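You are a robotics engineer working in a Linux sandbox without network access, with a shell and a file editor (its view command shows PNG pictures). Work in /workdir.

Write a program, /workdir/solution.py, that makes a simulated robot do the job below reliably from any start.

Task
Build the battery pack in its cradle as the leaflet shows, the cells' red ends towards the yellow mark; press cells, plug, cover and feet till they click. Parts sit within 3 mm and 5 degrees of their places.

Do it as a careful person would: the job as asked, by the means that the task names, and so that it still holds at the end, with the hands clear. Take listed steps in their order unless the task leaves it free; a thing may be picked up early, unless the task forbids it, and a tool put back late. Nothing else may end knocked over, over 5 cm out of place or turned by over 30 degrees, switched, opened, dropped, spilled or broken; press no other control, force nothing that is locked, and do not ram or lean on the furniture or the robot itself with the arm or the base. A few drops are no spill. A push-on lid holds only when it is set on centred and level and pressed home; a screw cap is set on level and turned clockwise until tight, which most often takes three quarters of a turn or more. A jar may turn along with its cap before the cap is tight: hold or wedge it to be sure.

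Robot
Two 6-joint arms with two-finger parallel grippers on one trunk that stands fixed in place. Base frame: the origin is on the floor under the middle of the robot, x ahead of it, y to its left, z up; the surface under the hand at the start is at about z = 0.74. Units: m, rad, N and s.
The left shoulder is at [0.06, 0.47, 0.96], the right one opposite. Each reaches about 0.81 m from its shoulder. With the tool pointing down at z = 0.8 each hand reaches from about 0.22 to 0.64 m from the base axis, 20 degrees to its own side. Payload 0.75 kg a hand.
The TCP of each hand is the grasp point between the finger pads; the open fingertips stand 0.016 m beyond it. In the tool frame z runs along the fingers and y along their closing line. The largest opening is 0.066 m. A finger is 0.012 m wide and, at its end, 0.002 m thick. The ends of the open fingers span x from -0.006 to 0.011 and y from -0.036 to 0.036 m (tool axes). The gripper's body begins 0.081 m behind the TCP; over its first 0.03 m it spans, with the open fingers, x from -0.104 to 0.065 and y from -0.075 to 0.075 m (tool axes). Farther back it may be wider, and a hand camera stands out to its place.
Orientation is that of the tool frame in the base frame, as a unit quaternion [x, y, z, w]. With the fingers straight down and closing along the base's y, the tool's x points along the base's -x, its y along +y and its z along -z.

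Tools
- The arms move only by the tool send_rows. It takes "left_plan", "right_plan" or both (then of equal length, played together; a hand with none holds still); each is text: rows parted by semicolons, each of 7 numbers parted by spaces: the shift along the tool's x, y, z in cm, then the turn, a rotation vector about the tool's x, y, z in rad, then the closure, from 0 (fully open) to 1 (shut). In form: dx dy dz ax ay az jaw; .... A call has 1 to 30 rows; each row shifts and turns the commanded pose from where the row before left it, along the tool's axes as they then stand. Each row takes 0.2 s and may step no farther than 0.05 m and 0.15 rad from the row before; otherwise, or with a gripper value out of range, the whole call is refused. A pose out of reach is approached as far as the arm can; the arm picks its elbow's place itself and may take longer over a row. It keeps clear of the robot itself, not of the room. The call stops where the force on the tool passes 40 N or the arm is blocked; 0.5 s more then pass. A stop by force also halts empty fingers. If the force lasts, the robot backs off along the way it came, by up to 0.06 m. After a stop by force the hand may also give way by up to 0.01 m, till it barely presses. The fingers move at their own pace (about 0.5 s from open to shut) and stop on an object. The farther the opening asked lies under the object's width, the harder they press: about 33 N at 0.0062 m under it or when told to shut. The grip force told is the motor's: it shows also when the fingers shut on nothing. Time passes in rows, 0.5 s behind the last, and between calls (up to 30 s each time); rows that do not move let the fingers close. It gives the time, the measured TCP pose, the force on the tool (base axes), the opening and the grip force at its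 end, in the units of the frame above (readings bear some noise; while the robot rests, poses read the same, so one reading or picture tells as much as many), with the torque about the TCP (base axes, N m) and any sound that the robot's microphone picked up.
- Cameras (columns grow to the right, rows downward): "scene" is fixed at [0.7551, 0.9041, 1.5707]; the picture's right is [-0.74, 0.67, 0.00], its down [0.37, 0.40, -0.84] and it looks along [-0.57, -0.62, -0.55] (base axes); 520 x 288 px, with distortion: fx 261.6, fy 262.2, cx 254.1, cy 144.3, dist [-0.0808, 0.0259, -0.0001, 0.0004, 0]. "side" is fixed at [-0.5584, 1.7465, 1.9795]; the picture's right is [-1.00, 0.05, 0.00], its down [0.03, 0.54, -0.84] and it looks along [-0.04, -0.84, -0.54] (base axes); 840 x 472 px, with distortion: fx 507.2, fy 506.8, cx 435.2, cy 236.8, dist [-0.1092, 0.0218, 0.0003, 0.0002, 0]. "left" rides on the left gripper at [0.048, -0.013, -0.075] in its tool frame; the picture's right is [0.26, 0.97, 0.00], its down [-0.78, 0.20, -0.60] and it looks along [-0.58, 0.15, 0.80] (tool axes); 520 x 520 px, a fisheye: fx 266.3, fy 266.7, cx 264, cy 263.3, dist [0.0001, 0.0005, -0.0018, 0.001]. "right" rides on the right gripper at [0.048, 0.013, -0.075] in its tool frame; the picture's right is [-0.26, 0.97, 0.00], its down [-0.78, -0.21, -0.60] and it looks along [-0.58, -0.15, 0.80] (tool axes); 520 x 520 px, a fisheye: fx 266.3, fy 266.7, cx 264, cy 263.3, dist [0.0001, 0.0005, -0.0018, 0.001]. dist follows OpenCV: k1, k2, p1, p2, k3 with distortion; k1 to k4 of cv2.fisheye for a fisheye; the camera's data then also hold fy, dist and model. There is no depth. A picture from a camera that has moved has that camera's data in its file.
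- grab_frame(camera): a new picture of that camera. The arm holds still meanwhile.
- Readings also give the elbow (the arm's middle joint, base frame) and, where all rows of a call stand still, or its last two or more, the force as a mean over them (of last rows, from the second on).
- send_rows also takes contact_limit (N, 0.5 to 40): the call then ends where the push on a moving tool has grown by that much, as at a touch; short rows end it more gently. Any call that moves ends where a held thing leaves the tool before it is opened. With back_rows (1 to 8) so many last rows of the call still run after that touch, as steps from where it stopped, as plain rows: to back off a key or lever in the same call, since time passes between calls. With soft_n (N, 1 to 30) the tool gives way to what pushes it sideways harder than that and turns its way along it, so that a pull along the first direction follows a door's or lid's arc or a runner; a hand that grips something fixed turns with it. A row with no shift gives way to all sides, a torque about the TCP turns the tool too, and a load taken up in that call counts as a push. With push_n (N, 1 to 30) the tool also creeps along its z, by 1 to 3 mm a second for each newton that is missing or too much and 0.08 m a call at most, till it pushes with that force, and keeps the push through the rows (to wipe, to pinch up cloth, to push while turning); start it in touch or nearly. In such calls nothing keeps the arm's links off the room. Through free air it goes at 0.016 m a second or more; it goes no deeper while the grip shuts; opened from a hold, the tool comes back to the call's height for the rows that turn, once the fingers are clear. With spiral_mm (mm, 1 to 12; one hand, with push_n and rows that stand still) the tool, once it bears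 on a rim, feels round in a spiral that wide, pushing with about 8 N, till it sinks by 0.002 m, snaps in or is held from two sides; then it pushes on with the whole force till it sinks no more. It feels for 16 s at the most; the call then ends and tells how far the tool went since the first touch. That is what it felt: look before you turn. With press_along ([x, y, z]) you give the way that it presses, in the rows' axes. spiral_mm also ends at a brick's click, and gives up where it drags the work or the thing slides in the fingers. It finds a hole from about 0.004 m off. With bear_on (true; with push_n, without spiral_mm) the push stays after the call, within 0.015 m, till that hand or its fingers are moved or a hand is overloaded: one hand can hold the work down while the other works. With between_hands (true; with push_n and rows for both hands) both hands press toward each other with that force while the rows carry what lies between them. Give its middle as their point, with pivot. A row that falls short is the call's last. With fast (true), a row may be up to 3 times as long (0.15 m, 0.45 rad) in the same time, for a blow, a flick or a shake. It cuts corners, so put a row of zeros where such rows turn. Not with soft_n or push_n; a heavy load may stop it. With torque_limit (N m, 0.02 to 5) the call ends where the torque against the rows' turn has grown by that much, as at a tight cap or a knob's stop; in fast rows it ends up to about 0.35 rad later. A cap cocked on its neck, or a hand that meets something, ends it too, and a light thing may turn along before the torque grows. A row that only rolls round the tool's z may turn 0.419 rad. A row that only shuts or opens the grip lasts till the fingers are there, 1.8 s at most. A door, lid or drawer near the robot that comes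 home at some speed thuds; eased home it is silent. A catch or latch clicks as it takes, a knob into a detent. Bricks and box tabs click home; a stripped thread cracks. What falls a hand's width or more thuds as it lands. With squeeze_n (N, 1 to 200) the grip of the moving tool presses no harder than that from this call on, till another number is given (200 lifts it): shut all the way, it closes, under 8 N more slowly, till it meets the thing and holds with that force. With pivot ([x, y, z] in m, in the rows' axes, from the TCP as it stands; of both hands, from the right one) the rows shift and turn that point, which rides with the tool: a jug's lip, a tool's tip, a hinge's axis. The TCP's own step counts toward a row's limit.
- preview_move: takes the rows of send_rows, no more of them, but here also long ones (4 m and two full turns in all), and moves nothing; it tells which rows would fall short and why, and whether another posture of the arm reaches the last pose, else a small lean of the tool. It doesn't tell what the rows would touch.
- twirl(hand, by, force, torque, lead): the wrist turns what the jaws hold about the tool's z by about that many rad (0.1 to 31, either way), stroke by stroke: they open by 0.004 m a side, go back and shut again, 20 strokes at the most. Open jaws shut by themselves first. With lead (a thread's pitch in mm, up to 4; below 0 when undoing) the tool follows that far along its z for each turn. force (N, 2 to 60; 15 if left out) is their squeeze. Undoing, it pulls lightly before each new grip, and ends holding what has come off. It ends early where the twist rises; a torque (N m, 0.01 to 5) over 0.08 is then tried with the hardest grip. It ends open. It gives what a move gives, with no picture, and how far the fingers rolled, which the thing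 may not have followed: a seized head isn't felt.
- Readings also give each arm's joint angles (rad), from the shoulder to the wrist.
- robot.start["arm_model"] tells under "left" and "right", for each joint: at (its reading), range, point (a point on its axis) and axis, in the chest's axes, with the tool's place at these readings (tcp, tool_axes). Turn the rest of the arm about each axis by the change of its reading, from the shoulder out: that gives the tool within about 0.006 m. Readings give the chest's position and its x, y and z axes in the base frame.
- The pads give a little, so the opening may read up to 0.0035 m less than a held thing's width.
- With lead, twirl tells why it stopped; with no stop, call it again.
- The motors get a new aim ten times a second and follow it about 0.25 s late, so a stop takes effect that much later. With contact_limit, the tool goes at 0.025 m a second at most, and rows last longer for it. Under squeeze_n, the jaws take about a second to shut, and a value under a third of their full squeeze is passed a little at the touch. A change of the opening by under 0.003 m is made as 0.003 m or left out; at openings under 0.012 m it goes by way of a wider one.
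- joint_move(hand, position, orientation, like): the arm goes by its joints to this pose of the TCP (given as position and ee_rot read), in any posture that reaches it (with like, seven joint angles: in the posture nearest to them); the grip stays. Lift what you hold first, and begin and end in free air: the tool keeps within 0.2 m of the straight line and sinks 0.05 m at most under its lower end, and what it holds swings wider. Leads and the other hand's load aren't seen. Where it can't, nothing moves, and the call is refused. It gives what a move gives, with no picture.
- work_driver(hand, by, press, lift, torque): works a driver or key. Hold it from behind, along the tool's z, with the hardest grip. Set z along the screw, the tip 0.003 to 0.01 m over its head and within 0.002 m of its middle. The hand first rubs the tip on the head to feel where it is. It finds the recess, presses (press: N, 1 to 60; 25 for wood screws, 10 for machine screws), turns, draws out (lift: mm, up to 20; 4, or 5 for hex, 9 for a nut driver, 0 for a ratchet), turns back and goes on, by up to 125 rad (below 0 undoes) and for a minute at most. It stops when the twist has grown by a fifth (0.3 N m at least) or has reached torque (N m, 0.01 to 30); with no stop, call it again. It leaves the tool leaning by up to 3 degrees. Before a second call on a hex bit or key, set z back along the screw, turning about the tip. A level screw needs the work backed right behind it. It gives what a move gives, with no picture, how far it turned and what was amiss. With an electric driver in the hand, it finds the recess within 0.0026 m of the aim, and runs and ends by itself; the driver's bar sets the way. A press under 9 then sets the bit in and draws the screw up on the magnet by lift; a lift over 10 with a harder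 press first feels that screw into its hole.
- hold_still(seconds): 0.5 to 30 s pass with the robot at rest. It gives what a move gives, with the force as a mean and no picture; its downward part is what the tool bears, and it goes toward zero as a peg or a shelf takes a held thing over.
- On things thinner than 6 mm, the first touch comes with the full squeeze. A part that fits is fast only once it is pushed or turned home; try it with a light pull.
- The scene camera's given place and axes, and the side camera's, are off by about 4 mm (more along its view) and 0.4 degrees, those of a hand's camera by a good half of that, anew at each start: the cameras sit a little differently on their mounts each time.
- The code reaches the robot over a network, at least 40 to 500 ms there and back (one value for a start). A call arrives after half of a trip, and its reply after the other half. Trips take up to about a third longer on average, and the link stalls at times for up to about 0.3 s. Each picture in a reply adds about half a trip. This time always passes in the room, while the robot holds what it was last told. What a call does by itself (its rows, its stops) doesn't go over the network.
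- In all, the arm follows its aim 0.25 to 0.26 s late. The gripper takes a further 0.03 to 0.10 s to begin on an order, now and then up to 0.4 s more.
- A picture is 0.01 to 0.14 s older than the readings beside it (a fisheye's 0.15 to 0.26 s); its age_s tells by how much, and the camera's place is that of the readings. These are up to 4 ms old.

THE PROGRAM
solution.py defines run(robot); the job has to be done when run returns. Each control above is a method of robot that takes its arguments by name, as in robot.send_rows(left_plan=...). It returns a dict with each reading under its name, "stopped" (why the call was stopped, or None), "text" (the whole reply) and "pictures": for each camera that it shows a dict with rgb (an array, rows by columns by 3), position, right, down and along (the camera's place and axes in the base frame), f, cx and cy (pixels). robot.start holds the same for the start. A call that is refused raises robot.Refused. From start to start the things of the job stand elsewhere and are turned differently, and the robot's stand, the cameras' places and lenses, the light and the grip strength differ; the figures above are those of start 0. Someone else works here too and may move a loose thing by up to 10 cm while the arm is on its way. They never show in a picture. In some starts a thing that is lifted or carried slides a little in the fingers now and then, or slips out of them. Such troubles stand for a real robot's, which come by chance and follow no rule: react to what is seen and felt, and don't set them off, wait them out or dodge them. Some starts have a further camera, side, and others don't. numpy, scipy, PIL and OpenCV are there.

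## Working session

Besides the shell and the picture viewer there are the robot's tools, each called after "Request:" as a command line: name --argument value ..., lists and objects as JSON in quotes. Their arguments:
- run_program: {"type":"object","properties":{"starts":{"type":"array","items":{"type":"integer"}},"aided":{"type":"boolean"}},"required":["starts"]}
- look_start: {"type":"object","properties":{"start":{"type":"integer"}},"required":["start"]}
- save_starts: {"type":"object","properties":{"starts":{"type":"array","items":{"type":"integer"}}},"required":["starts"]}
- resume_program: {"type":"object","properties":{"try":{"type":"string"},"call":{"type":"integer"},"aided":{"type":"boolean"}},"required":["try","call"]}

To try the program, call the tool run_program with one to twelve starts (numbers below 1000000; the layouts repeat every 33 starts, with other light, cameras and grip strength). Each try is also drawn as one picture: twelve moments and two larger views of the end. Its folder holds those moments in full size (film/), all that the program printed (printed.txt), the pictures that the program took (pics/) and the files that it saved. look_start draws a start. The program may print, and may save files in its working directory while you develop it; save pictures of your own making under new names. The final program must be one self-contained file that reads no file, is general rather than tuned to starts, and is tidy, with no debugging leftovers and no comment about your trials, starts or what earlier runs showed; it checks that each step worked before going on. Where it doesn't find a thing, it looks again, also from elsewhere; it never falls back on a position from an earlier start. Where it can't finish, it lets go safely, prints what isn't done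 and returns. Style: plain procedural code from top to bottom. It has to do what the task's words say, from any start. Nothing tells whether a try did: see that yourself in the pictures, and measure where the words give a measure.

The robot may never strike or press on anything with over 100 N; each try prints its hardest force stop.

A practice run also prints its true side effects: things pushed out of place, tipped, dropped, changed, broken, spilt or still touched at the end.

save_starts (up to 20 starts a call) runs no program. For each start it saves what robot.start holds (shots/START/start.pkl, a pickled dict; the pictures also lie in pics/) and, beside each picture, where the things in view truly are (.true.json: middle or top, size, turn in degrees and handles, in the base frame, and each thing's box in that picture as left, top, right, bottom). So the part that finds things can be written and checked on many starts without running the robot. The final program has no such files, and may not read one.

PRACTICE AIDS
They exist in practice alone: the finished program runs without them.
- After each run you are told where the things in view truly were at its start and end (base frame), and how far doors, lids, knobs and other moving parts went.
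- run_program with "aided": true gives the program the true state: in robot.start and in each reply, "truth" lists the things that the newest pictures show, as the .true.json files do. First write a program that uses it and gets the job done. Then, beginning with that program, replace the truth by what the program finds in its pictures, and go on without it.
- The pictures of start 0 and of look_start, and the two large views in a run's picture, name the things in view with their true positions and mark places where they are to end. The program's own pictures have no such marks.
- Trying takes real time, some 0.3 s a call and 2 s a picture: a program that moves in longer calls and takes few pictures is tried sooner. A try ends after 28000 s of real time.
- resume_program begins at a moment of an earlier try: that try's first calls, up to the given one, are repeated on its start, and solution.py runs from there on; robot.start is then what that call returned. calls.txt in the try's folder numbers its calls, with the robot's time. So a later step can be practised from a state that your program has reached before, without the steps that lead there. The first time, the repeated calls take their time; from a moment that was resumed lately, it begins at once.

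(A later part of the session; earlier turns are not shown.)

```bash
cd /workdir && cat src/b_see.py src/c_shapes.py
```

```text
# ---------------------------------------------------------------- pictures

MOUNT = {hand: pose(orthonormal([[0.2563 * s, -0.7757, -0.5766], [0.9666, 0.2057 * s, 0.1529 * s], [0, -0.5966, 0.8026]]),
                    (0.0475, -0.0125 * s, -0.0746)) for hand, s in SIDE.items()}
# Corners of a hull around one open finger, in the tool frame (mm).
FINGER_HULL = MM * np.array([[9, 32.5, 16.8], [0, 32.2, 15.4], [-22, 35, -60], [-22, 38, -80], [12.5, 64, -22],
                             [13, 95, -42], [16, 95, -62], [18, 38, -80]])


def pixels(lens, points):
    """Fisheye projection of points in the camera frame."""
    r = np.hypot(points[..., 0], points[..., 1]) + 1e-12
    angle = np.arctan2(r, points[..., 2])
    k, t = lens['dist'], angle * angle
    scale = angle * (1 + t * (k[0] + t * (k[1] + t * (k[2] + t * k[3])))) / r
    return np.stack([lens['cx'] + lens['f'] * scale * points[..., 0],
                     lens['cy'] + lens['fy'] * scale * points[..., 1]], -1)


def sample(image, at):
    flat = at.reshape(-1, 2).astype(np.float32)
    count = len(flat)
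    flat = np.vstack([flat, np.zeros((1024 - count % 1024, 2), np.float32)]).reshape(-1, 1024, 2)
    values = cv2.remap(image, flat, None, cv2.INTER_LINEAR)
    return values.reshape(flat.shape[0] * 1024, -1)[:count].reshape(at.shape[:-1] + image.shape[2:])


def mount(hand):
    """The camera's pose in the tool frame."""
    return MOUNT[hand] @ twist(S['mount'][hand])


def eye(picture):
    """The camera's true pose when it took the picture."""
    return true_pose(picture['hand'], picture['tool']) @ mount(picture['hand'])


def free_view(picture):
    """Mask of the pixels that show neither the gripper nor the black rim."""
    height, width = picture['rgb'].shape[:2]
    v, u = np.mgrid[:height, :width]
    u, v = (u - picture['cx']) / picture['f'], (v - picture['cy']) / picture['fy']
    rays = np.dstack([u, v, np.hypot(u, v) / np.tan(np.hypot(u, v) + 1e-9)]) @ mount(picture['hand'])[:3, :3].T
    free = ((np.hypot(u, v) < 1.1) & (unit(rays)[..., 2] > 0.02)).astype(np.uint8)
    mix = np.linspace(0, 1, 12)[:, None, None, None]
    for side in (1, -1):
        hull = (FINGER_HULL - [0, (WIDEST - picture['opening']) / 2, 0]) * [1, side, 1]
        points = apply(inv(mount(picture['hand'])), (hull[:, None] * mix + hull[None] * (1 - mix)).reshape(-1, 3))
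        flat = cv2.convexHull((points[:, :2] / np.maximum(points[:, 2:], 0.002)).astype(np.float32))[:, 0]
        rim = unit(np.c_[flat, np.ones(len(flat))])
        rim = (rim[:, None] * (1 - mix[:, 0, 0]) + np.roll(rim, -1, 0)[:, None] * mix[:, 0, 0]).reshape(-1, 3)
        cv2.fillPoly(free, [np.int32(np.round(pixels(picture, rim)))], 0)
    return cv2.erode(free, np.ones((5, 5), np.uint8), borderValue=0).astype(np.float32)


def prepare(hand, raw, width):
    picture = {key: raw[key] for key in ('rgb', 'f', 'fy', 'cx', 'cy', 'dist')}
    camera = pose(orthonormal(np.stack([raw['right'], raw['down'], raw['along']], 1)), raw['position'])
    picture.update(hand=hand, tool=camera @ inv(MOUNT[hand]), opening=width)
    picture['smooth'] = cv2.GaussianBlur(raw['rgb'].astype(np.float32), (0, 0), 0.7)
    picture['free'] = free_view(picture)
    return picture


def look(hand):
    return prepare(hand, S['robot'].grab_frame(camera=hand)['pictures'][hand], opening(hand))


def bench_grey(picture):
    """The colour that the bare bench has, or would have, at each pixel."""
    camera = eye(picture)
    places = plane(np.clip(camera[:2, 3], (0.42, -0.45), (0.5, 0.15)), (0.2, 0.3), TABLE, 6 * MM)
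    at = pixels(picture, apply(inv(camera), places.reshape(-1, 3)))
    at = at[sample(picture['free'], at) > 0.99]
    colour = np.log(sample(picture['smooth'], at) + 4)
    level = colour.mean(1)
    tint = colour - level[:, None]
    grey = (np.abs(tint).max(1) < 0.2) & (level > np.log(55))
    if grey.sum() < 50:
        return np.full(3, 140.0)
    terms = lambda u, v: np.stack([1 + 0 * u, u, v, u * u, u * v, v * v], -1)
    A = terms(*(at / 260 - 1).T)
    field, own_tint = np.r_[np.percentile(level[grey], 40), np.zeros(5)], np.median(tint[grey], 0)
    for tolerance in (0.2, 0.15, 0.12, 0.1):
        bare = (np.abs(level - A @ field) < tolerance) & (np.abs(tint - own_tint).max(1) < tolerance / 3)
        if bare.sum() > 20:
            field = np.linalg.solve(A[bare].T @ A[bare] + np.diag([0, 3, 3, 8, 8, 8]), A[bare].T @ level[bare])
            own_tint = np.median(tint[bare], 0)
    v, u = np.mgrid[:picture['rgb'].shape[0], :picture['rgb'].shape[1]] / 260 - 1
    return np.exp((terms(u, v) @ field)[..., None] + own_tint)


def layers(picture):
    """For each colour that matters, how surely each pixel has it; level is the log of its brightness."""
    if 'layers' not in picture:
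        r, g, b = np.moveaxis(np.log((picture['smooth'] + 4) / bench_grey(picture)), -1, 0).astype(np.float32)
        level = (r + g + b) / 3
        ramp = lambda value, low, high: np.clip((value - low) / (high - low), 0, 1)
        tint = np.maximum(np.abs(r - g), np.abs(b - g))
        picture['layers'] = {
            'green': ramp(np.minimum(g - r, g - b + 0.1), 0.15, 0.35) * ramp(g, -1.5, -1.1),
            'red': ramp(r - g, 0.45, 0.7) * ramp(r, -1.0, -0.7),
            'yellow': ramp(g - b, 0.35, 0.55) * ramp(r - g, -0.08, 0) * ramp(r - g, 0.55, 0.4) * ramp(r, -0.6, -0.4),
            'blue': ramp(np.minimum(b - r, b - g + 0.2), 0.25, 0.45) * ramp(b, -0.9, -0.6),
            'dark': ramp(level, -0.55, -0.8) * ramp(tint, 0.45, 0.3),
            'cream': ramp(r, 0.06, 0.2) * ramp(r - g, 0.3, 0.2),
            'gold': ramp(g - b, 0.06, 0.25) * ramp(r, -0.25, 0) * ramp(r - g, 0.4, 0.3) * ramp(r - g, -0.08, -0.02),
            'plain': ramp(tint, 0.13, 0.08) * ramp(level, 0.2, 0.13) * ramp(level, -0.55, -0.4),
            'floor': ramp(r - b, 0.25, 0.4) * ramp(r - g, 0.12, 0.2) * ramp(r - g, 0.8, 0.65),
            'strange': np.maximum.reduce([ramp(tint, 0.12, 0.2), ramp(level, 0.18, 0.25), ramp(level, -0.9, -1.2)]),
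            'level': np.clip(level, -0.5, 0.2)}
    return picture['layers']


def plane(middle, half, z, step):
    """A grid of points at height z, with columns along x."""
    x, y = np.meshgrid(*(np.arange(c - h, c + h + 1e-9, step) for c, h in zip(middle, half)))
    return np.dstack([x, y, z + 0 * x]).astype(np.float32)


def evidence(pictures, places, names, taken=()):
    """The named layers at the places, the nearest views counting most, and where anything was seen.

    What the things taken cover in a picture is left out."""
    total, sums = 1e-9, dict.fromkeys(names, 0)
    for picture in pictures:
        points = apply(inv(eye(picture)), places)
        at = pixels(picture, points).astype(np.float32)
        free = cv2.remap(picture['free'] * ~covered(picture, taken), at, None, cv2.INTER_LINEAR) > 0.99
        weight = free / (10 * np.linalg.norm(points, axis=-1)) ** 6
        total = total + weight
        for name in names:
            sums[name] = sums[name] + weight * cv2.remap(layers(picture)[name], at, None, cv2.INTER_LINEAR)
    return {name: (value / total).astype(np.float32) for name, value in sums.items()}, total > 1e-6


# ---------------------------------------------------------------- fitting outlines
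# An outline is an array with one row for each edge point: place, direction of the edge, a direction
# that points out of the thing, and the mix of red, green and blue that is higher inside than outside.

BRIGHT = np.ones(3) / 3
DARK = -BRIGHT
YELLOW = np.array([0.5, 0.5, -1])
GREEN = np.array([-0.6, 1, -0.4])
RED = np.array([1, -0.6, -0.4])
BLUE = np.array([-0.8, -0.2, 1])
EITHER = np.zeros(3)  # stands for brighter or darker


def edge(a, b, outward, colour, step=3.0, margin=1.0):
    """Edge points from a to b, both in mm."""
    a, b = np.array(a, float), np.array(b, float)
    length = np.linalg.norm(b - a)
    t = np.linspace(margin / length, 1 - margin / length, max(2, int(length / step)))[:, None]
    return np.hstack([(a + (b - a) * t) * MM, np.tile(np.r_[(b - a) / length, outward, colour], (len(t), 1))])


def rectangle(x0, x1, y0, y1, z, colour, step=3.0, margin=1.0):
    return np.vstack([edge((x0, y0, z), (x1, y0, z), (0, -1, 0), colour, step, margin),
                      edge((x0, y1, z), (x1, y1, z), (0, 1, 0), colour, step, margin),
                      edge((x0, y0, z), (x0, y1, z), (-1, 0, 0), colour, step, margin),
                      edge((x1, y0, z), (x1, y1, z), (1, 0, 0), colour, step, margin)])


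def box_outline(low, high, viewer, colour, step=3.0, inner=False):
    """The silhouette of a box (mm) as seen from viewer (m); with inner, its other visible edges too."""
    corners = np.array([low, high], float)
    facing = np.array([viewer / MM < corners[0], viewer / MM > corners[1]])
    edges = []
    for along, i, j in ((0, 1, 2), (1, 0, 2), (2, 0, 1)):
        for si, sj in ((0, 0), (0, 1), (1, 0), (1, 1)):
            if facing[si, i] != facing[sj, j] or inner and facing[si, i]:
                ends, outward = corners.copy(), np.zeros(3)
                ends[:, i], ends[:, j] = corners[si, i], corners[sj, j]
                outward[[i, j]] = 2 * si - 1, 2 * sj - 1
                edges.append(edge(ends[0], ends[1], outward, colour, step, 0.6))
    return np.vstack(edges) if edges else np.zeros((0, 12))


def hidden(points, viewer, boxes):
    """Which points lie behind one of the boxes, each given as (pose, low corner, high corner)."""
    behind = np.zeros(len(points), bool)
    for frame, low, high in boxes:
        origin = apply(inv(frame), viewer)
        rays = apply(inv(frame), points) - origin + 1e-12
        near, far = np.sort([(np.array(low) - origin) / rays, (np.array(high) - origin) / rays], 0)
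        behind |= near.max(1) < np.minimum(far.min(1), 0.995)
    return behind


def find_edges(picture, M, outline, radius):
    """For each outline point the best edge within radius pixels: place, normal, strength, in view."""
    P = outline[:, :3]
    at = pixels(picture, apply(M, P))
    along = unit(pixels(picture, apply(M, P + outline[:, 3:6] * 1e-4)) - at)
    normal = along[:, ::-1] * [1, -1]
    normal *= np.sign(((pixels(picture, apply(M, P + outline[:, 6:9] * 1e-4)) - at) * normal).sum(1))[:, None]
    steps = np.arange(-radius - 1, radius + 1.01, 0.5)
    comb = (at[:, None, None] + steps[:, None, None] * normal[:, None, None]
            + np.array([-1.3, 0, 1.3])[:, None] * along[:, None, None])
    either = ~outline[:, 9:].any(1, keepdims=True)
    profile = (sample(picture['smooth'], comb).mean(2) * (outline[:, 9:] + either * BRIGHT)[:, None]).sum(2)
    free = sample(picture['free'], comb[:, :, 1]) > 0.99
    slope = (profile[:, :-2] - profile[:, 2:]) * (free[:, :-2] & free[:, 2:])
    slope = np.where(either, np.abs(slope), slope)
    peaks = slope[:, 1:-1] * ((slope[:, 1:-1] >= slope[:, :-2]) & (slope[:, 1:-1] >= slope[:, 2:]))
    best = (peaks * (1 - 0.5 * (steps[2:-2] / radius) ** 2)).argmax(1)
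    rows = np.arange(len(P))
    a, b, c = (slope[rows, best + i] for i in range(3))
    offset = steps[best + 2] + 0.25 * np.clip((a - c) / (a - 2 * b + c - 1e-6), -1, 1)
    middle = len(steps) // 2
    return at + offset[:, None] * normal, normal, peaks[rows, best], free[:, middle - 2:middle + 3].all(1)


def fit(pictures, shape, start, spread, boxes=(), radii=(7, 5, 3, 2, 2), least=3.0):
    """Fits shape (viewer -> outline) near the pose start; spread is the prior's deviation in start's axes.

    Gives the pose, the information that the pictures hold on it, the number of edge points
    that agree, and their share of those in view."""
    prior = np.diag(1 / np.square(spread))
    X, info, count, in_view = start, np.zeros((6, 6)), 0, 0
    for radius in radii:
        views = []
        for picture in pictures:
            camera = eye(picture)
            outline = shape(apply(inv(X), camera[:3, 3]))
            outline = outline[~hidden(apply(X, outline[:, :3]), camera[:3, 3], boxes)]
            if len(outline) > 5:
                views.append((picture, inv(camera), outline[:, :3], *find_edges(picture, inv(camera) @ X, outline, radius)))
        for _ in range(3):
            info, pull, count, in_view = np.zeros((6, 6)), np.zeros(6), 0, 0
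            for picture, to_camera, P, found, normal, strength, free in views:
                M = to_camera @ X
                points = apply(M, P)
                at = pixels(picture, points)
                miss = ((at - found) * normal).sum(1)
                slope = np.stack([((pixels(picture, points + d * 1e-5) - at) * normal).sum(1) for d in M[:3, :3].T], 1) / 1e-5
                J = np.hstack([slope, np.cross(P, slope)])
                trust = free * np.clip(strength / least - 1, 0, 1)
                weight = trust / (1 + (miss / (0.3 * radius)) ** 2) ** 2 / (0.45 * radius) ** 2
                info, pull = info + J.T @ (J * weight[:, None]), pull + J.T @ (weight * miss)
                count, in_view = count + int(((trust > 0) & (np.abs(miss) < 1)).sum()), in_view + free.sum()
            X = X @ twist(-np.linalg.solve(info + prior, pull + prior @ untwist(inv(start) @ X)))
    return {'pose': X, 'info': info, 'count': count, 'share': count / max(in_view, 1)}


def scan(picture, shape, start, reach, turn, boxes=()):
    """The pose on the plane of start, within reach and turn of it, where the outline meets most edges."""
    camera = eye(picture)
    outline = shape(apply(inv(start), camera[:3, 3]))
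    outline = outline[~hidden(apply(start, outline[:, :3]), camera[:3, 3], boxes)]
    outline = outline[::max(1, len(outline) // 70)]
    if len(outline) < 6:
        return start
    blurred = cv2.GaussianBlur(picture['smooth'], (0, 0), 1.5)
    slopes = [cv2.Sobel(blurred, -1, dx, 1 - dx) / 8 * picture['free'][..., None] for dx in (1, 0)]
    step = max(3.0 * np.linalg.norm(camera[:3, 3] - start[:3, 3]) / picture['f'], reach / 14)
    grid = np.arange(-int(reach / step), int(reach / step) + 1) * step
    shifts = np.stack(np.meshgrid(grid, grid, [0]), -1).reshape(-1, 3)
    turns = int(turn * np.abs(outline[:, :2]).max() / step / 1.5) + 1
    best = (-1, start)
    for angle in np.linspace(-turn, turn, 2 * turns + 1):
        X = start @ pose(rz(angle))
        M = inv(camera) @ X
        points = apply(M, outline[:, :3])
        at = pixels(picture, points)
        normal = unit(pixels(picture, apply(M, outline[:, :3] + outline[:, 3:6] * 1e-4)) - at)[:, ::-1] * [1, -1]
        normal *= np.sign(((pixels(picture, apply(M, outline[:, :3] + outline[:, 6:9] * 1e-4)) - at) * normal).sum(1))[:, None]
        moved = pixels(picture, (points + (shifts @ M[:3, :3].T)[:, None]).astype(np.float32))
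        drop = -sum((sample(slopes[i], moved) * (outline[:, 9:] * normal[:, i:i + 1])).sum(2) for i in (0, 1))
        score = np.sqrt(np.clip(drop, 0, 12)).sum(1)
        if score.max() > best[0]:
            best = (score.max(), X @ shift(*shifts[score.argmax()]))
    return best[1]


# ---------------------------------------------------------------- the things' shapes (mm)
# Each thing has x along its length and z up, from the middle of its underside. The shell's x points to its
# tongue, the cradle's to its mark. Cell and plug are taken from their centres: a cell's x points to its
# red end, the plug's to its comb.

# The silhouettes of the open fingers in the tool frame: ends of each edge and the way out of it.
FINGER_EDGES = [((7.5, 32.8, 16.7), (0.6, 32.4, 15.2), (0, 0, 1)), ((7.5, -33.3, 16.7), (0.6, -32.6, 15.3), (0, 0, 1)),
                ((-1.05, 32.25, 12.01), (-16.46, 36.15, -41.5), (-1, -1, 0)),
                ((-1.45, -32.28, 12.11), (-17.68, -35.61, -41.22), (-1, 1, 0)),
                ((8.62, 34.4, 14.78), (11.53, 62.45, -21.17), (1, 1, 0.5)),
                ((8.44, -34.94, 14.76), (12.53, -63.35, -20.83), (1, -1, 0.5))]
CRADLE_TOP = TABLE + 6 * MM
CRADLE_EDGES = np.vstack([rectangle(-137, 137, -39.9, 39.9, 0, BRIGHT, 4, 5),
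                          edge((135.6, -22, 0), (135.6, 22, 0), (1, 0, 0), YELLOW),
                          *(edge((128, 21.8 * s, 0), (135.6, 21.8 * s, 0), (0, s, 0), YELLOW, 2) for s in (1, -1))])
TONGUE_EDGES = np.vstack([edge((126.7, -27, 3.7), (126.7, 27, 3.7), (1, 0, 0), YELLOW, 2),
                          *(edge((111, 27.1 * s, 3.7), (126.7, 27.1 * s, 3.7), (0, s, 0), YELLOW, 2) for s in (1, -1))])
DIVIDERS = [(np.eye(4), MM * np.array([x - 1.5, y, 0]), MM * np.array([x + 1.5, y + 19, 17.5])) for x in (-105, -35, 35, 105) for y in (-24, 5)]


def cradle_shape(viewer):
    return CRADLE_EDGES


def holder_shape(viewer):
    return rectangle(-121.8, 121.8, -45.9, 45.9, 3, BLUE, 5, 4)


def shell_shape(viewer):
    """The silhouette, the tongue and the metal contacts that face the viewer."""
    body = box_outline((-110, -28.9, 0), (110, 28.9, 7), viewer, DARK)
    edges = [body[body[:, 0] < 0.1095], TONGUE_EDGES]
    for x, facing in [(bay + 33.1 * end, -end) for bay in (-70, 0, 70) for end in (1, -1)]:
        if (viewer[0] - x * MM) * facing > 0.3 * viewer[2]:
            edges += [rectangle(7.4, 15, y - 3.65, y + 3.65, x, BRIGHT, 1.7)[:, [2, 1, 0, 5, 4, 3, 8, 7, 6, 9, 10, 11]] for y in (14.5, -14.5)]
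    edges = np.vstack(edges)
    return edges[~hidden(edges[:, :3], viewer, DIVIDERS)]


def box_shape(low, high, colour, step):
    return lambda viewer: box_outline(low, high, viewer, colour, step)


def foot_shape(viewer):
    """The top, which is lighter than the sides and than the shade around them."""
    return rectangle(-11.5, 11.5, -6.6, 6.6, 12, BRIGHT, 1.2)


def arc(x, first, last, outward, colour):
    angle = np.linspace(first, last, 11)[1:-1]
    c, s, none = np.cos(angle), np.sin(angle), 0 * angle
    return np.c_[np.c_[none + x, 8.9 * c, 8.9 * s] * MM, none, -s, c, none + outward, none, none, np.tile(colour, (9, 1))]


def cell_shape(viewer):
    middle = np.arctan2(viewer[2], viewer[1])
    half = np.arccos(min(8.9 * MM / np.hypot(viewer[1], viewer[2]), 0.9))
    near, far = (middle - 0.85 * half, middle + 0.85 * half), (middle + half, middle + 2 * np.pi - half)
    edges = [arc(21.7, *near, -1, (RED - GREEN) / 2), arc(31.4, *(far if viewer[0] > 0.032 else near), 1, RED),
             arc(-32.2, *(far if viewer[0] < -0.032 else near), -1, GREEN)]
    for angle in (middle - half, middle + half):
        out = np.array([0, np.cos(angle), np.sin(angle)])
        edges += [edge(out * 8.9 + [a, 0, 0], out * 8.9 + [b, 0, 0], out, colour, 2)
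                  for a, b, colour in ((-32, 20, GREEN), (23, 30, RED))]
    return np.vstack(edges)


BOARD_BOX = (-61.6, -0.9, 0.5), (61.6, 0.9, 18)
PLUG_BOX = (-8, -19.9, -9.9), (8, 19.9, 9.9)
FOOT_BOX = (-11.8, -6.9, 0), (11.8, 6.9, 12)
SHAPES = {'cradle': cradle_shape, 'holder': holder_shape, 'shell': shell_shape, 'foot': foot_shape, 'cell': cell_shape,
          'cover': box_shape((-110, -29, 0), (110, 29, 16.2), DARK, 3), 'board': box_shape(*BOARD_BOX, GREEN, 2),
          'plug': box_shape(*PLUG_BOX, BRIGHT, 1.5), 'closed pack': box_shape((-110, -29, 0), (110, 29, 24.2), DARK, 2)}
# In the fingers, a thing may be seen against any ground.
HELD_FOOT_SHAPES = [box_shape(*FOOT_BOX, colour, 1.2) for colour in (DARK, BRIGHT)]
SHADED_SHAPES = {'board': [box_shape(*BOARD_BOX, EITHER, 2)], 'plug': [box_shape(*PLUG_BOX, EITHER, 1.5)]}


def mirrored(*boxes):
    """The boxes (x0, x1, y0, y1, z0, z1) and their images on the other sides of both middle lines."""
    return [(*sorted([sx * b[0], sx * b[1]]), *sorted([sy * b[2], sy * b[3]]), *b[4:])
            for b in boxes for sx in (1, -1) for sy in (1, -1)]


# What each thing takes up; the first box is its bulk, which hides what lies behind it.
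SOLIDS = {
    'cradle': [(-137, 137, -40, 40, -6, 0)] + mirrored((96, 114, 30, 37, 0, 8), (119, 126, 0, 18, 0, 8)),
    'holder': [(-122, 122, -46, 46, 0, 4)] + mirrored((0, 108, 21, 28, 0, 10), (47, 56, 34, 44, 0, 10)),
    'shell': [(-110, 128, -29, 29, 0, 3)] + mirrored(
        (0, 110, 25, 29, 0, 9), (33, 37, 5, 24, 0, 18), (103, 107, 5, 24, 0, 18), (53, 66, 0, 5, 0, 14),
        *((x - 4, x + 4, y - 1, y + 1, 0, 13) for x in (24, 46, 94) for y in (4, 24.5))),
    'cover': [(-110, 110, -29, 29, 0, 16)] + mirrored((63.5, 92.5, 0, 9.5, 0, 21)),
    'board': [(-62, 62, -1, 1, 0, 18)],
    'plug': [(-8, 8, -20, 20, -10, 10)],
    'foot': [(-12, 12, -7, 7, 0, 12)],
    'cell': [(-32, 32, -6.8, 6.8, -6.8, 6.8)] + [(x, x + 22, -w, w, -h, h) for x in (-33, -11, 11) for w, h in ((9, 3.5), (3.5, 9))],
}


def corners(box):
    return MM * np.array([[x, y, z] for x in box[:2] for y in box[2:4] for z in box[4:]])


def bulk(thing, grow=0.0):
    box = np.reshape(SOLIDS[thing['kind']][0], (3, 2)) * MM
    return thing['pose'], box[:, 0] - grow, box[:, 1] + grow


def others(*but):
    """The bulks of all known things but those given."""
    return [bulk(thing, MM) for thing in S['things'] if not any(thing is one for one in but)
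            and thing['kind'] not in ('holder', 'shell')]


def covered(picture, things, grow=2.5):
    """Mask of the pixels that the things, grown by some mm, take up."""
    mask = np.zeros(picture['rgb'].shape[:2], np.uint8)
    to_camera = inv(eye(picture))
    for thing in things:
        box = np.add(SOLIDS[thing['kind']][0], np.array([-1, 1] * 3) * (grow + 1.5 * (thing['kind'] == 'cell')))
        box[5] += 5 * (thing['kind'] == 'shell')
        cuts = np.linspace(box[0], box[1], int((box[1] - box[0]) / 40) + 2)
        for piece in zip(cuts, cuts[1:]):
            at = pixels(picture, apply(to_camera @ thing['pose'], corners([*piece, *box[2:]])))
            cv2.fillConvexPoly(mask, cv2.convexHull(np.int32(np.round(at))), 1)
    return mask > 0
```

```bash
cd /workdir && cat src/e_find.py src/d_calib.py
```

```text
# ---------------------------------------------------------------- finding things

# How each kind looks from above: the height of that view, then weighted patches (mm) of the colour layers.
PATTERNS = {
    'holder': (4, [('blue', 1, (-120, 120, -44, 44))]),
    'shell': (5, [('dark', 0.7, (-108, 106, -27, 27)), ('yellow', 0.3, (112, 126, -25, 25)),
                  ('dark', -0.15, (-110, 110, 34, 42)), ('dark', -0.15, (-110, 110, -42, -34))]),
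    'cover': (10, [('dark', 1, (-108, 108, -27, 27)), ('dark', -0.2, (-110, 110, 38, 46)), ('dark', -0.2, (-110, 110, -46, -38)),
                   ('dark', -0.15, (118, 126, -27, 27)), ('dark', -0.15, (-126, -118, -27, 27))]),
    'cell': (10, [('green', 0.55, (-30, 19, -6, 6)), ('red', 0.45, (23, 31, -6, 6))]),
    'plug': (15, [('cream', 0.8, (-8, 8, -18, 18)), ('gold', 0.5, (-8, 8, -18, 18)), ('cream', -0.25, (-26, -18, -20, 20)),
                  ('cream', -0.25, (18, 26, -20, 20)), ('cream', -0.25, (-10, 10, 28, 36)), ('cream', -0.25, (-10, 10, -36, -28))]),
    'foot': (12, [('level', 4, (-10, 10, -5, 5)), ('level', -1.2, (-12, 12, 8, 11)), ('level', -1.2, (-12, 12, -11, -8)),
                  ('level', -0.8, (13, 16, -7, 7)), ('level', -0.8, (-16, -13, -7, 7)), ('plain', 1, (-10, 10, -5, 5)),
                  ('strange', -4, (-35, 35, -30, 30))]),
}
GRID = 2 * MM
BENCH_MIDDLE, BENCH_HALF = (0.5, -0.1), (0.32, 0.6)


def paint(image, places, points, value):
    """Fills the hull of the points in an image that lies on the grid of places."""
    step = places[0, 1, 0] - places[0, 0, 0]
    hull = cv2.convexHull(np.int32(np.round((points[:, :2] - places[0, 0, :2]) / step * 16)))
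    cv2.fillConvexPoly(image, hull, value, cv2.LINE_8, 4)


def candidates(pictures, kind, middle, half, taken, count):
    """The best places for a thing of that kind, apart from the things taken: (score, pose) each."""
    height, patches = PATTERNS[kind]
    places = plane(middle, half, TABLE + height * MM, GRID)
    names = sorted({name for name, _, _ in patches})
    maps, seen = evidence(pictures, places, names, taken)
    stack = np.dstack([maps[name] for name in names])
    size = int(max(np.hypot(max(np.abs(box[:2])), max(np.abs(box[2:]))) for _, _, box in patches) * MM / GRID) + 1
    stack = cv2.copyMakeBorder(stack, size, size, size, size, cv2.BORDER_CONSTANT)
    u, v = np.meshgrid(*[np.arange(-size, size + 1) * GRID / MM] * 2)
    best, angles = np.full(seen.shape, -9.0), np.zeros(seen.shape)
    for angle in np.arange(0, 360 if kind in ('shell', 'cell') else 180, 4 if size > 25 else 7.5) * DEG:
        x, y = u * np.cos(angle) + v * np.sin(angle), v * np.cos(angle) - u * np.sin(angle)
        kernel = np.zeros(u.shape + (len(names),), np.float32)
        for name, weight, (x0, x1, y0, y1) in patches:
            inside = np.clip(np.minimum.reduce([x - x0, x1 - x, y - y0, y1 - y]) * MM / GRID + 0.5, 0, 1)
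            kernel[..., names.index(name)] += weight * inside / inside.sum()
        score = cv2.matchTemplate(stack, kernel, cv2.TM_CCORR)
        angles[score > best] = angle
        best = np.maximum(best, score)
    found = []
    for _ in range(count):
        at = np.unravel_index(best.argmax(), best.shape)
        X = lying(*places[at][:2], TABLE, angles[at])
        found.append((best[at], X))
        paint(best, places, apply(X, corners(np.add(SOLIDS[kind][0], [-5, 5] * 3))), -9)
    return found


def best_views(pictures, point, count):
    """The pictures that show the point from nearest."""
    views = [picture for picture in pictures
             if sample(picture['free'], pixels(picture, apply(inv(eye(picture)), point[None])))[0] > 0.99]
    return sorted(views, key=lambda picture: np.linalg.norm(eye(picture)[:3, 3] - point))[:count]


def upright(X):
    """A cell's pose, rolled so that its y is level."""
    y = unit(np.cross([0, 0, 1], X[:3, 0]))
    return pose(np.stack([X[:3, 0], y, np.cross(X[:3, 0], y)], 1), X[:3, 3])


def refit(pictures, kind, start, across, height, lean, boxes, radii=(7, 5, 3, 2, 2)):
    """Fits a thing that rests near start; the numbers are how far off that may be."""
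    up = np.abs(start[2, :3]) > 0.7
    spread = np.r_[np.where(up, height, across), np.where(up, 12 * across, lean)]
    if kind == 'cell':
        spread[3] = 1e-5
    result = fit(pictures, SHAPES[kind], start, spread, boxes, radii, 1.2 if kind == 'foot' else 3.0)
    if kind == 'cell':
        result['pose'] = upright(result['pose'])
    return result


def comb_score(pictures, X):
    """How well the stripes that the pictures show lie where a plug at X has its comb."""
    score = 0.0
    y = np.linspace(-18.8, 18.8, 48, endpoint=False)
    lines = [(8 * s, z, s, 0) for s in (1, -1) for z in (-7, -5, 0, 3, 6)] + [(x, 10 * s, 0, s) for s in (1, -1) for x in (-6, -3, 4, 6)]
    for picture in pictures:
        viewer = apply(inv(X), eye(picture)[:3, 3])
        for x, z, *normal in lines:
            at = pixels(picture, apply(inv(eye(picture)) @ X, np.c_[0 * y + x, y, 0 * y + z] * MM))
            if unit(viewer - [x * MM, 0, z * MM])[::2] @ normal > 0.3 and sample(picture['free'], at).min() > 0.99:
                blue = sample(picture['smooth'], at)[:, 2]
                stripes = abs(np.mean((blue - blue.mean()) * np.exp(2j * np.pi * y / 4.7))) / (blue.mean() + 10)
                score += (stripes - 0.008) * (1 if x > 3 and z > -2 else -1)
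    return score


def plug_pose(pictures, X, boxes):
    """Fits the plug, whose length lies along X's y, and tells from its comb which side is up."""
    options = []
    for turn, height in ((0, 10), (-90, 8)):
        start = lying(*X[:2, 3], X[2, 3] + height * MM, yaw_of(X)) @ pose(ry(turn * DEG))
        result = refit(pictures, 'plug', start, 0.004, 0.0012, 0.03, boxes)
        for flip in (np.eye(3), rx(np.pi), ry(np.pi), rz(np.pi)):
            turned = result['pose'] @ pose(flip)
            options.append(dict(result, pose=turned, score=comb_score(pictures, turned) + 0.5 * result['share']))
    return max(options, key=lambda option: option['score'])


def board_pose(pictures, holder):
    """Fits the board in the clips along either edge of the holder."""
    results = []
    for side in (1, -1):
        start = holder['pose'] @ shift(0, 0.039 * side, 0.004)
        results.append(refit(best_views(pictures, start[:3, 3], 3), 'board', start, 0.003, 0.001, 0.02, others()))
    return max(results, key=lambda result: result['share'])


def foot_score(pictures, X):
    """Near 1 if X has an even top of about the bench's grey, a little pinker, and dark sides."""
    features = []
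    for picture in pictures:
        at = lambda points: pixels(picture, apply(inv(eye(picture)) @ X, points))
        colour = lambda points: np.log(sample(picture['smooth'], at(points)) + 4).reshape(-1, 3)
        top = colour(plane((0, 0), (0.009, 0.0045), 0.012, 1.5 * MM))
        ring = np.array([[0.028 * np.cos(a), 0.025 * np.sin(a), 0] for a in np.linspace(0, 2 * np.pi, 40)])
        bare = sample(layers(picture)['plain'] * picture['free'], at(ring)) > 0.5
        r, g, b = top.mean(0) - np.median(colour(ring)[bare] if bare.sum() > 3 else top, 0)
        viewer = apply(inv(X), eye(picture)[:3, 3])
        sides = [colour(np.array([side])).mean() - top.mean() for side in MM * np.array([(12, 0, 6), (-12, 0, 6), (0, 7, 6), (0, -7, 6)])
                 if (viewer - side)[:2] @ unit(side[:2]) > 0.25 * viewer[2]]
        features.append([((r + b) / 2 - g - 0.011) / 0.01, (r - b - 0.006) / 0.022, (g + 0.05) / 0.09,
                         max(top.mean(1).std() - 0.025, 0) / 0.015, max(max(sides, default=-0.45) + 0.45, 0) / 0.15])
    return 1 - np.square(np.median(features, 0)).sum() / 10


LEAST_SCORE = {'holder': 0.6, 'shell': 0.75, 'cover': 0.7, 'cell': 0.62, 'plug': 0.6, 'foot': 1.0}
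COUNT = {'holder': 1, 'shell': 1, 'cover': 1, 'cell': 6, 'board': 1, 'plug': 1, 'foot': 2}


def known(kind, placed=None):
    return [thing for thing in S['things'] if thing['kind'] == kind and placed in (None, thing['placed'])]


def find(pictures, kind, middle, half):
    """Adds to the known things those of that kind that are missing and show in this part of the bench."""
    missing = COUNT[kind] - len(known(kind))
    if kind == 'board':
        results = [board_pose(pictures, holder) for holder in known('holder')][:missing]
        S['things'] += [{'kind': kind, 'pose': r['pose'], 'placed': False} for r in results if r['share'] > 0.4]
        return
    flat = ('cradle', 'holder', 'shell', 'cover')
    taken = [thing for thing in S['things'] if thing['kind'] not in flat or kind in ('plug', 'foot') or
             kind != 'cell' and thing['kind'] in flat[2:]]
    results = []
    for score, X in candidates(pictures, kind, middle, half, taken, missing + 2 + 28 * (kind == 'foot')) if missing else ():
        views = best_views(pictures, X[:3, 3], 3)
        if score < LEAST_SCORE[kind] or not views:
            continue
        if kind == 'plug':
            result = plug_pose(views, X, others())
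        elif kind == 'cell':
            result = refit(views, kind, X @ shift(z=0.011), 0.004, 0.004, 0.12, others())
        else:
            result = refit(views, kind, X, 0.005, 0.0012, 0.01, others(), (9, 7, 5, 3, 2, 2) if kind in flat else (4, 3, 2, 2))
        if kind == 'foot':
            score = foot_score(best_views(pictures, X[:3, 3], 4), result['pose'])
        if result['share'] > (0.3 if kind == 'foot' else 0.4) and score > 0.5:
            results.append((score + 0.2 * result['share'], result['pose']))
    results.sort(key=lambda result: -result[0])
    for _, X in results:
        if len(known(kind)) < COUNT[kind] and all(np.linalg.norm((X - one['pose'])[:3, 3]) > 0.012 for one in known(kind)):
            S['things'].append({'kind': kind, 'pose': X, 'placed': False})


# ---------------------------------------------------------------- the room on the bench

MAP = plane((0.55, -0.05), (0.4, 0.7), TABLE, MM)
COARSE = MAP[::10, ::10]
TRUNK = (0.18, 0.91)  # the robot's own trunk reaches to this x, up to this z


def open_view(picture):
    """Mask of the pixels that show bench, floor or a known thing."""
    level = cv2.GaussianBlur(np.log(picture['smooth'].mean(2) + 4), (0, 0), 1.0)
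    even = np.hypot(cv2.Sobel(level, -1, 1, 0), cv2.Sobel(level, -1, 0, 1)) < 0.11
    plain = np.uint8((layers(picture)['plain'] > 0.5) & even & (picture['free'] > 0))
    labels = cv2.connectedComponents(cv2.erode(plain, np.ones((3, 3), np.uint8)), connectivity=4)[1].astype(np.float32)
    near = np.round(pixels(picture, apply(inv(eye(picture)), plane((0.42, -0.08), (0.14, 0.45), TABLE, 0.01)))).astype(int)
    near = labels[near[..., 1].clip(0, len(labels) - 1), near[..., 0].clip(0, labels.shape[1] - 1)]
    names, counts = np.unique(near[near > 0], return_counts=True)
    bench = cv2.dilate(np.uint8(np.isin(labels, names[counts > 8])), np.ones((7, 7), np.uint8))
    floor = cv2.morphologyEx(np.uint8(layers(picture)['floor'] > 0.3), cv2.MORPH_OPEN, np.ones((13, 13), np.uint8))
    return cv2.morphologyEx(bench | floor | covered(picture, S['things'], 10), cv2.MORPH_CLOSE, np.ones((5, 5), np.uint8)) * picture['free']


def map_strangers(pictures):
    """How high things that are not part of the job may stand, and where the bench is bare."""
    levels = np.arange(0, 0.27, 0.015)
    points = COARSE[None] + (levels[:, None] * [0, 0, 1])[:, None, None]
    clear, seen = np.zeros(points.shape[:3], bool), np.zeros(COARSE.shape[:2], bool)
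    for picture in pictures:
        at = pixels(picture, apply(inv(eye(picture)), points))
        clear |= sample(open_view(picture), at) > 0.5
        seen |= sample(picture['free'], at[0]) > 0.99
    heights = (np.cumprod(~clear, 0).sum(0) * 0.015 * seen * (COARSE[..., 0] > 0.27)).astype(np.float32)
    depth = cv2.distanceTransform(np.uint8((heights > 0) | ~seen & (COARSE[..., 0] > 0.42)), cv2.DIST_L2, 3) * 0.01
    wide = cv2.dilate(np.uint8(depth > 0.075), cv2.getStructuringElement(cv2.MORPH_ELLIPSE, (21, 21)))
    heights = np.minimum(heights, np.where(wide, 0.015 + 1.8 * depth, 0.135))  # wide things are leaflets, which lean back
    heights = cv2.dilate(heights, np.ones((3, 3), np.uint8))
    maps, shown = evidence(pictures, COARSE, ['plain'], S['things'])
    bare = seen & (heights == 0) & ((maps['plain'] > 0.5) | ~shown | clear[0] & (COARSE[..., 0] > 0.42))
    full = lambda image: np.repeat(np.repeat(np.pad(image, 1, 'edge'), 10, 0), 10, 1)[15:, 15:][:MAP.shape[0], :MAP.shape[1]]
    S['strangers'], S['bare'] = full(heights), full(bare)


def survey(pictures):
    """Finds all loose things anew."""
    S['things'] = [thing for thing in S['things'] if thing['placed']]
    for kind in COUNT:
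        find(pictures, kind, BENCH_MIDDLE, BENCH_HALF)
    map_strangers(pictures)


def height_map(*but):
    """How high everything stands over the bench, but for the things given."""
    heights = np.where(MAP[..., 0] < TRUNK[0] - 0.012, np.float32(TRUNK[1] - TABLE - 0.015), S['strangers'])
    boxes = [apply(thing['pose'], corners(box)) for thing in S['things'] if not any(thing is one for one in but)
             for box in SOLIDS[thing['kind']]]
    own = np.zeros_like(heights)
    for points in sorted(boxes, key=lambda points: points[:, 2].max()):
        paint(own, MAP, points, points[:, 2].max() - TABLE)
    return np.maximum(heights, own)


# ---------------------------------------------------------------- calibration

def fit_mount(picture):
    """Measures how the camera sits on the hand from the open fingers' silhouettes."""
    hand = picture['hand']
    mirror = np.array([1, -SIDE[hand], 1])
    outline = np.vstack([edge(a * mirror, b * mirror, out * mirror, DARK, 2, 0.5) for a, b, out in FINGER_EDGES])
    whole = dict(picture, free=np.ones_like(picture['free']))
    camera = eye(picture)
    result = fit([whole], lambda viewer: outline, camera @ inv(mount(hand)), [0.003] * 3 + [0.004] * 3,
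                 radii=(14, 9, 5, 3, 2, 2))
    if result['share'] > 0.5:
        S['sightings'].append((hand, None, inv(camera) @ result['pose'], loosened(result['info'], 0.2 * MM, 0.1 * DEG)))


def loosened(info, length, angle):
    """The information that is left if a random shift and turn of that size come on top."""
    return info @ np.linalg.inv(np.eye(6) + np.diag([length ** 2] * 3 + [angle ** 2] * 3) @ info)


def carried_over(X, origin):
    """Turns a twist about origin, in base axes, into one of the pose X in its own axes."""
    R = X[:3, :3].T
    return np.block([[R, R @ np.cross(X[:3, 3] - origin, np.eye(3))], [np.zeros((3, 3)), R]])


def calibrate():
    """Joint offsets, camera mounts and the cradle's pose that best explain all sightings."""
    spread = np.r_[[1 * DEG, 0.7 * DEG, 0.7 * DEG, 2.5 * DEG, 2.5 * DEG, 2.5 * DEG, *[2.2 * MM] * 3, *[0.25 * DEG] * 3] * 2,
                   1, 1, 1 * MM, 1]
    for _ in range(4):
        X = S['cradle']
        now = np.r_[S['offsets']['left'], S['mount']['left'], S['offsets']['right'], S['mount']['right'],
                    0, 0, X[2, 3] - CRADLE_TOP, 0]
        H, g = np.diag(spread ** -2.0), now / spread ** 2
        for hand, q, seen, info in S['sightings']:
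            first = 12 * HANDS.index(hand)
            J = np.zeros((6, 28))
            frame, arm = (np.eye(4), None) if q is None else forward(hand, q + S['offsets'][hand])
            thing = np.eye(4) if q is None else X
            camera = frame @ mount(hand)
            J[:, first + 6:first + 12] = -carried_over(thing, camera[:3, 3]) @ np.kron(np.eye(2), camera[:3, :3])
            if q is not None:
                J[:, first:first + 6] = -carried_over(X, frame[:3, 3]) @ arm
                J[:, 24:] = np.eye(6)[:, [0, 1, 2, 5]]
            miss = untwist(inv(camera @ seen) @ thing)
            weight = info / (1 + miss @ info @ miss / 25)
            H, g = H + J.T @ weight @ J, g + J.T @ weight @ miss
        step = -np.linalg.solve(H, g)
        for first, hand in zip((0, 12), HANDS):
            S['offsets'][hand] = S['offsets'][hand] + step[first:first + 6]
            S['mount'][hand] = S['mount'][hand] + step[first + 6:first + 12]
        S['cradle'] = X @ lying(*step[24:])


def note_cradle(picture, result):
    """Keeps a good fit of the cradle for the calibration."""
    if result['count'] < 50 or result['share'] < 0.55:
        return False
    S['sightings'].append((picture['hand'], joints(picture['hand'], picture['tool']), inv(eye(picture)) @ result['pose'],
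                           loosened(result['info'], 0.3 * MM, 0.08 * DEG)))
    return True


def blobs(mask, places, least, most):
    """The points (x, y) of each patch of the mask whose area in mm2 lies between least and most."""
    cell = (np.linalg.norm(places[0, 1] - places[0, 0]) / MM) ** 2
    count, labels, stats, _ = cv2.connectedComponentsWithStats(mask.astype(np.uint8))
    return [places[labels == i][:, :2] for i in range(1, count) if least < stats[i, 4] * cell < most]


def extent(points):
    """Middle, length, width and direction of the smallest rectangle around the points."""
    middle, (length, width), angle = cv2.minAreaRect((points / MM).astype(np.float32))
    if length < width:
        length, width, angle = width, length, angle + 90
    return np.array(middle) * MM, length * MM, width * MM, angle * DEG


def search_cradle(picture):
    """Looks for the cradle anywhere in the picture, beginning at each yellow patch."""
    camera = eye(picture)
    places = plane(camera[:2, 3] + 0.1 * camera[:2, 2], (0.35, 0.35), CRADLE_TOP, 1.5 * MM)
    masks, seen = evidence([picture], places, ('yellow', 'level'))
    best = {'count': 0, 'share': 0}
    for patch in blobs(masks['yellow'] > 0.5, places, 120, 900):
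        middle, length, width, angle = extent(patch)
        if not 0.03 < length < 0.06 or width > 0.018:
            continue
        for yaw in (angle + np.pi / 2, angle - np.pi / 2):
            X = lying(*middle, CRADLE_TOP, yaw) @ shift(-0.131)
            plate = np.abs(apply(inv(X), places)[..., :2]) < (0.12, 0.025)
            if np.median(np.r_[masks['level'][plate.all(-1) & seen], 0]) < -0.25:
                continue
            from_mark = lambda viewer: CRADLE_EDGES - np.r_[0.131, np.zeros(11)]
            for height in (-0.012, 0, 0.012):
                start = scan(picture, from_mark, X @ shift(0.131, 0, height), 0.004, 12 * DEG) @ shift(-0.131)
                result = fit([picture], cradle_shape, start, [0.02, 0.02, 0.015, 4 * DEG, 4 * DEG, 10 * DEG], radii=(9, 7, 5, 3, 2, 2))
                best = max(best, result, key=lambda r: r['count'] * r['share'])
    return best if best['count'] > 90 and best['share'] > 0.7 else {'count': 0, 'share': 0}


def track_cradle(picture, doubt, boxes=()):
    """Fits the cradle near where the calibration expects it; doubt is how far off that may be."""
    start = S['cradle'] if doubt < 0.003 else scan(picture, cradle_shape, S['cradle'], 2 * doubt, 6 * doubt, boxes)
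    return note_cradle(picture, fit([picture], cradle_shape, start, [doubt] * 3 + [4 * doubt] * 3, boxes))


def view_pose(hand, point, distance, yaw, least_tilt=0):
    """A pose from which the camera sees the point past the fingertips, leaning no more than needed."""
    outward = unit(np.r_[point[:2] - shoulder(hand)[:2], 0])
    for tilt in np.arange(least_tilt, 60, 4) * DEG:
        R = rot(np.cross(outward, [0, 0, 1]) * tilt) @ rz(yaw) @ DOWN
        M = pose(R, point - R @ (MOUNT[hand][:3, 3] + distance * unit(np.array([-0.2, 0.05 * SIDE[hand], 1]))))
        if in_reach(hand, M):
            return M
    return None


def swoop(hand, goal):
    """Goes to the pose by way of a safe height, for use while the bench is not yet mapped."""
    high = lambda M: pulled_in(hand, shift(z=max(0.94 - M[2, 3], 0)) @ M, 0.006)
    move(hand, high(tool(hand)), high(goal), goal)


def rest_pose(hand):
    return pose(DOWN, (0.27, 0.44 * SIDE[hand], 0.98))


def overview():
    """Eight pictures that cover the bench."""
    pictures = []
    for x, left_y, right_y in ((0.36, 0.24, -0.17), (0.36, 0.02, -0.42), (0.58, 0.02, -0.40), (0.58, 0.22, -0.17)):
        move_both({hand: [view_pose(hand, np.array([x, y, TABLE]), 0.32, -0.26 * SIDE[hand])]
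                   for hand, y in zip(HANDS, (left_y, right_y))})
        pictures += [look(hand) for hand in HANDS]
    return pictures


def find_cradle(pictures):
    """Calibrates both arms on the cradle; tells whether each hand's camera has found it."""
    for picture in pictures[:6]:
        fit_mount(picture)
    calibrate()
    found = sorted(((search_cradle(picture), picture) for picture in pictures), key=lambda pair: -pair[0]['count'])
    result, first = found[0]
    if not result['count']:
        return False
    S['cradle'] = lying(*result['pose'][:2, 3], CRADLE_TOP, yaw_of(result['pose']))
    for hand in (first['hand'], OTHER[first['hand']]):
        result, first = next(pair for pair in found if pair[1]['hand'] == hand)
        for along in (0.08, 0.12, 0.0):
            if not result['count']:
                swoop(OTHER[hand], rest_pose(OTHER[hand]))
                swoop(hand, view_pose(hand, apply(S['cradle'], [along, 0, 0]), 0.28, -0.26 * SIDE[hand]))
                first = look(hand)
                result = search_cradle(first)
        if not note_cradle(first, result):
            return False
        calibrate()
        for picture in pictures:
            if picture['hand'] == hand and picture is not first and track_cradle(picture, 0.006):
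                calibrate()
    return True


def refine_calibration():
    """Close views of the cradle with the wrists turned both ways."""
    for hand in HANDS:
        swoop(OTHER[hand], rest_pose(OTHER[hand]))
        for yaw, tilt in ((-90, 24), (90, 12)):
            point = apply(S['cradle'], [-0.04 * SIDE[hand], 0, 0])
            swoop(hand, view_pose(hand, point, 0.21, (yaw * SIDE[hand] - 25 * SIDE[hand]) * DEG, tilt))
            picture = look(hand)
            if track_cradle(picture, 0.005):
                calibrate()
```

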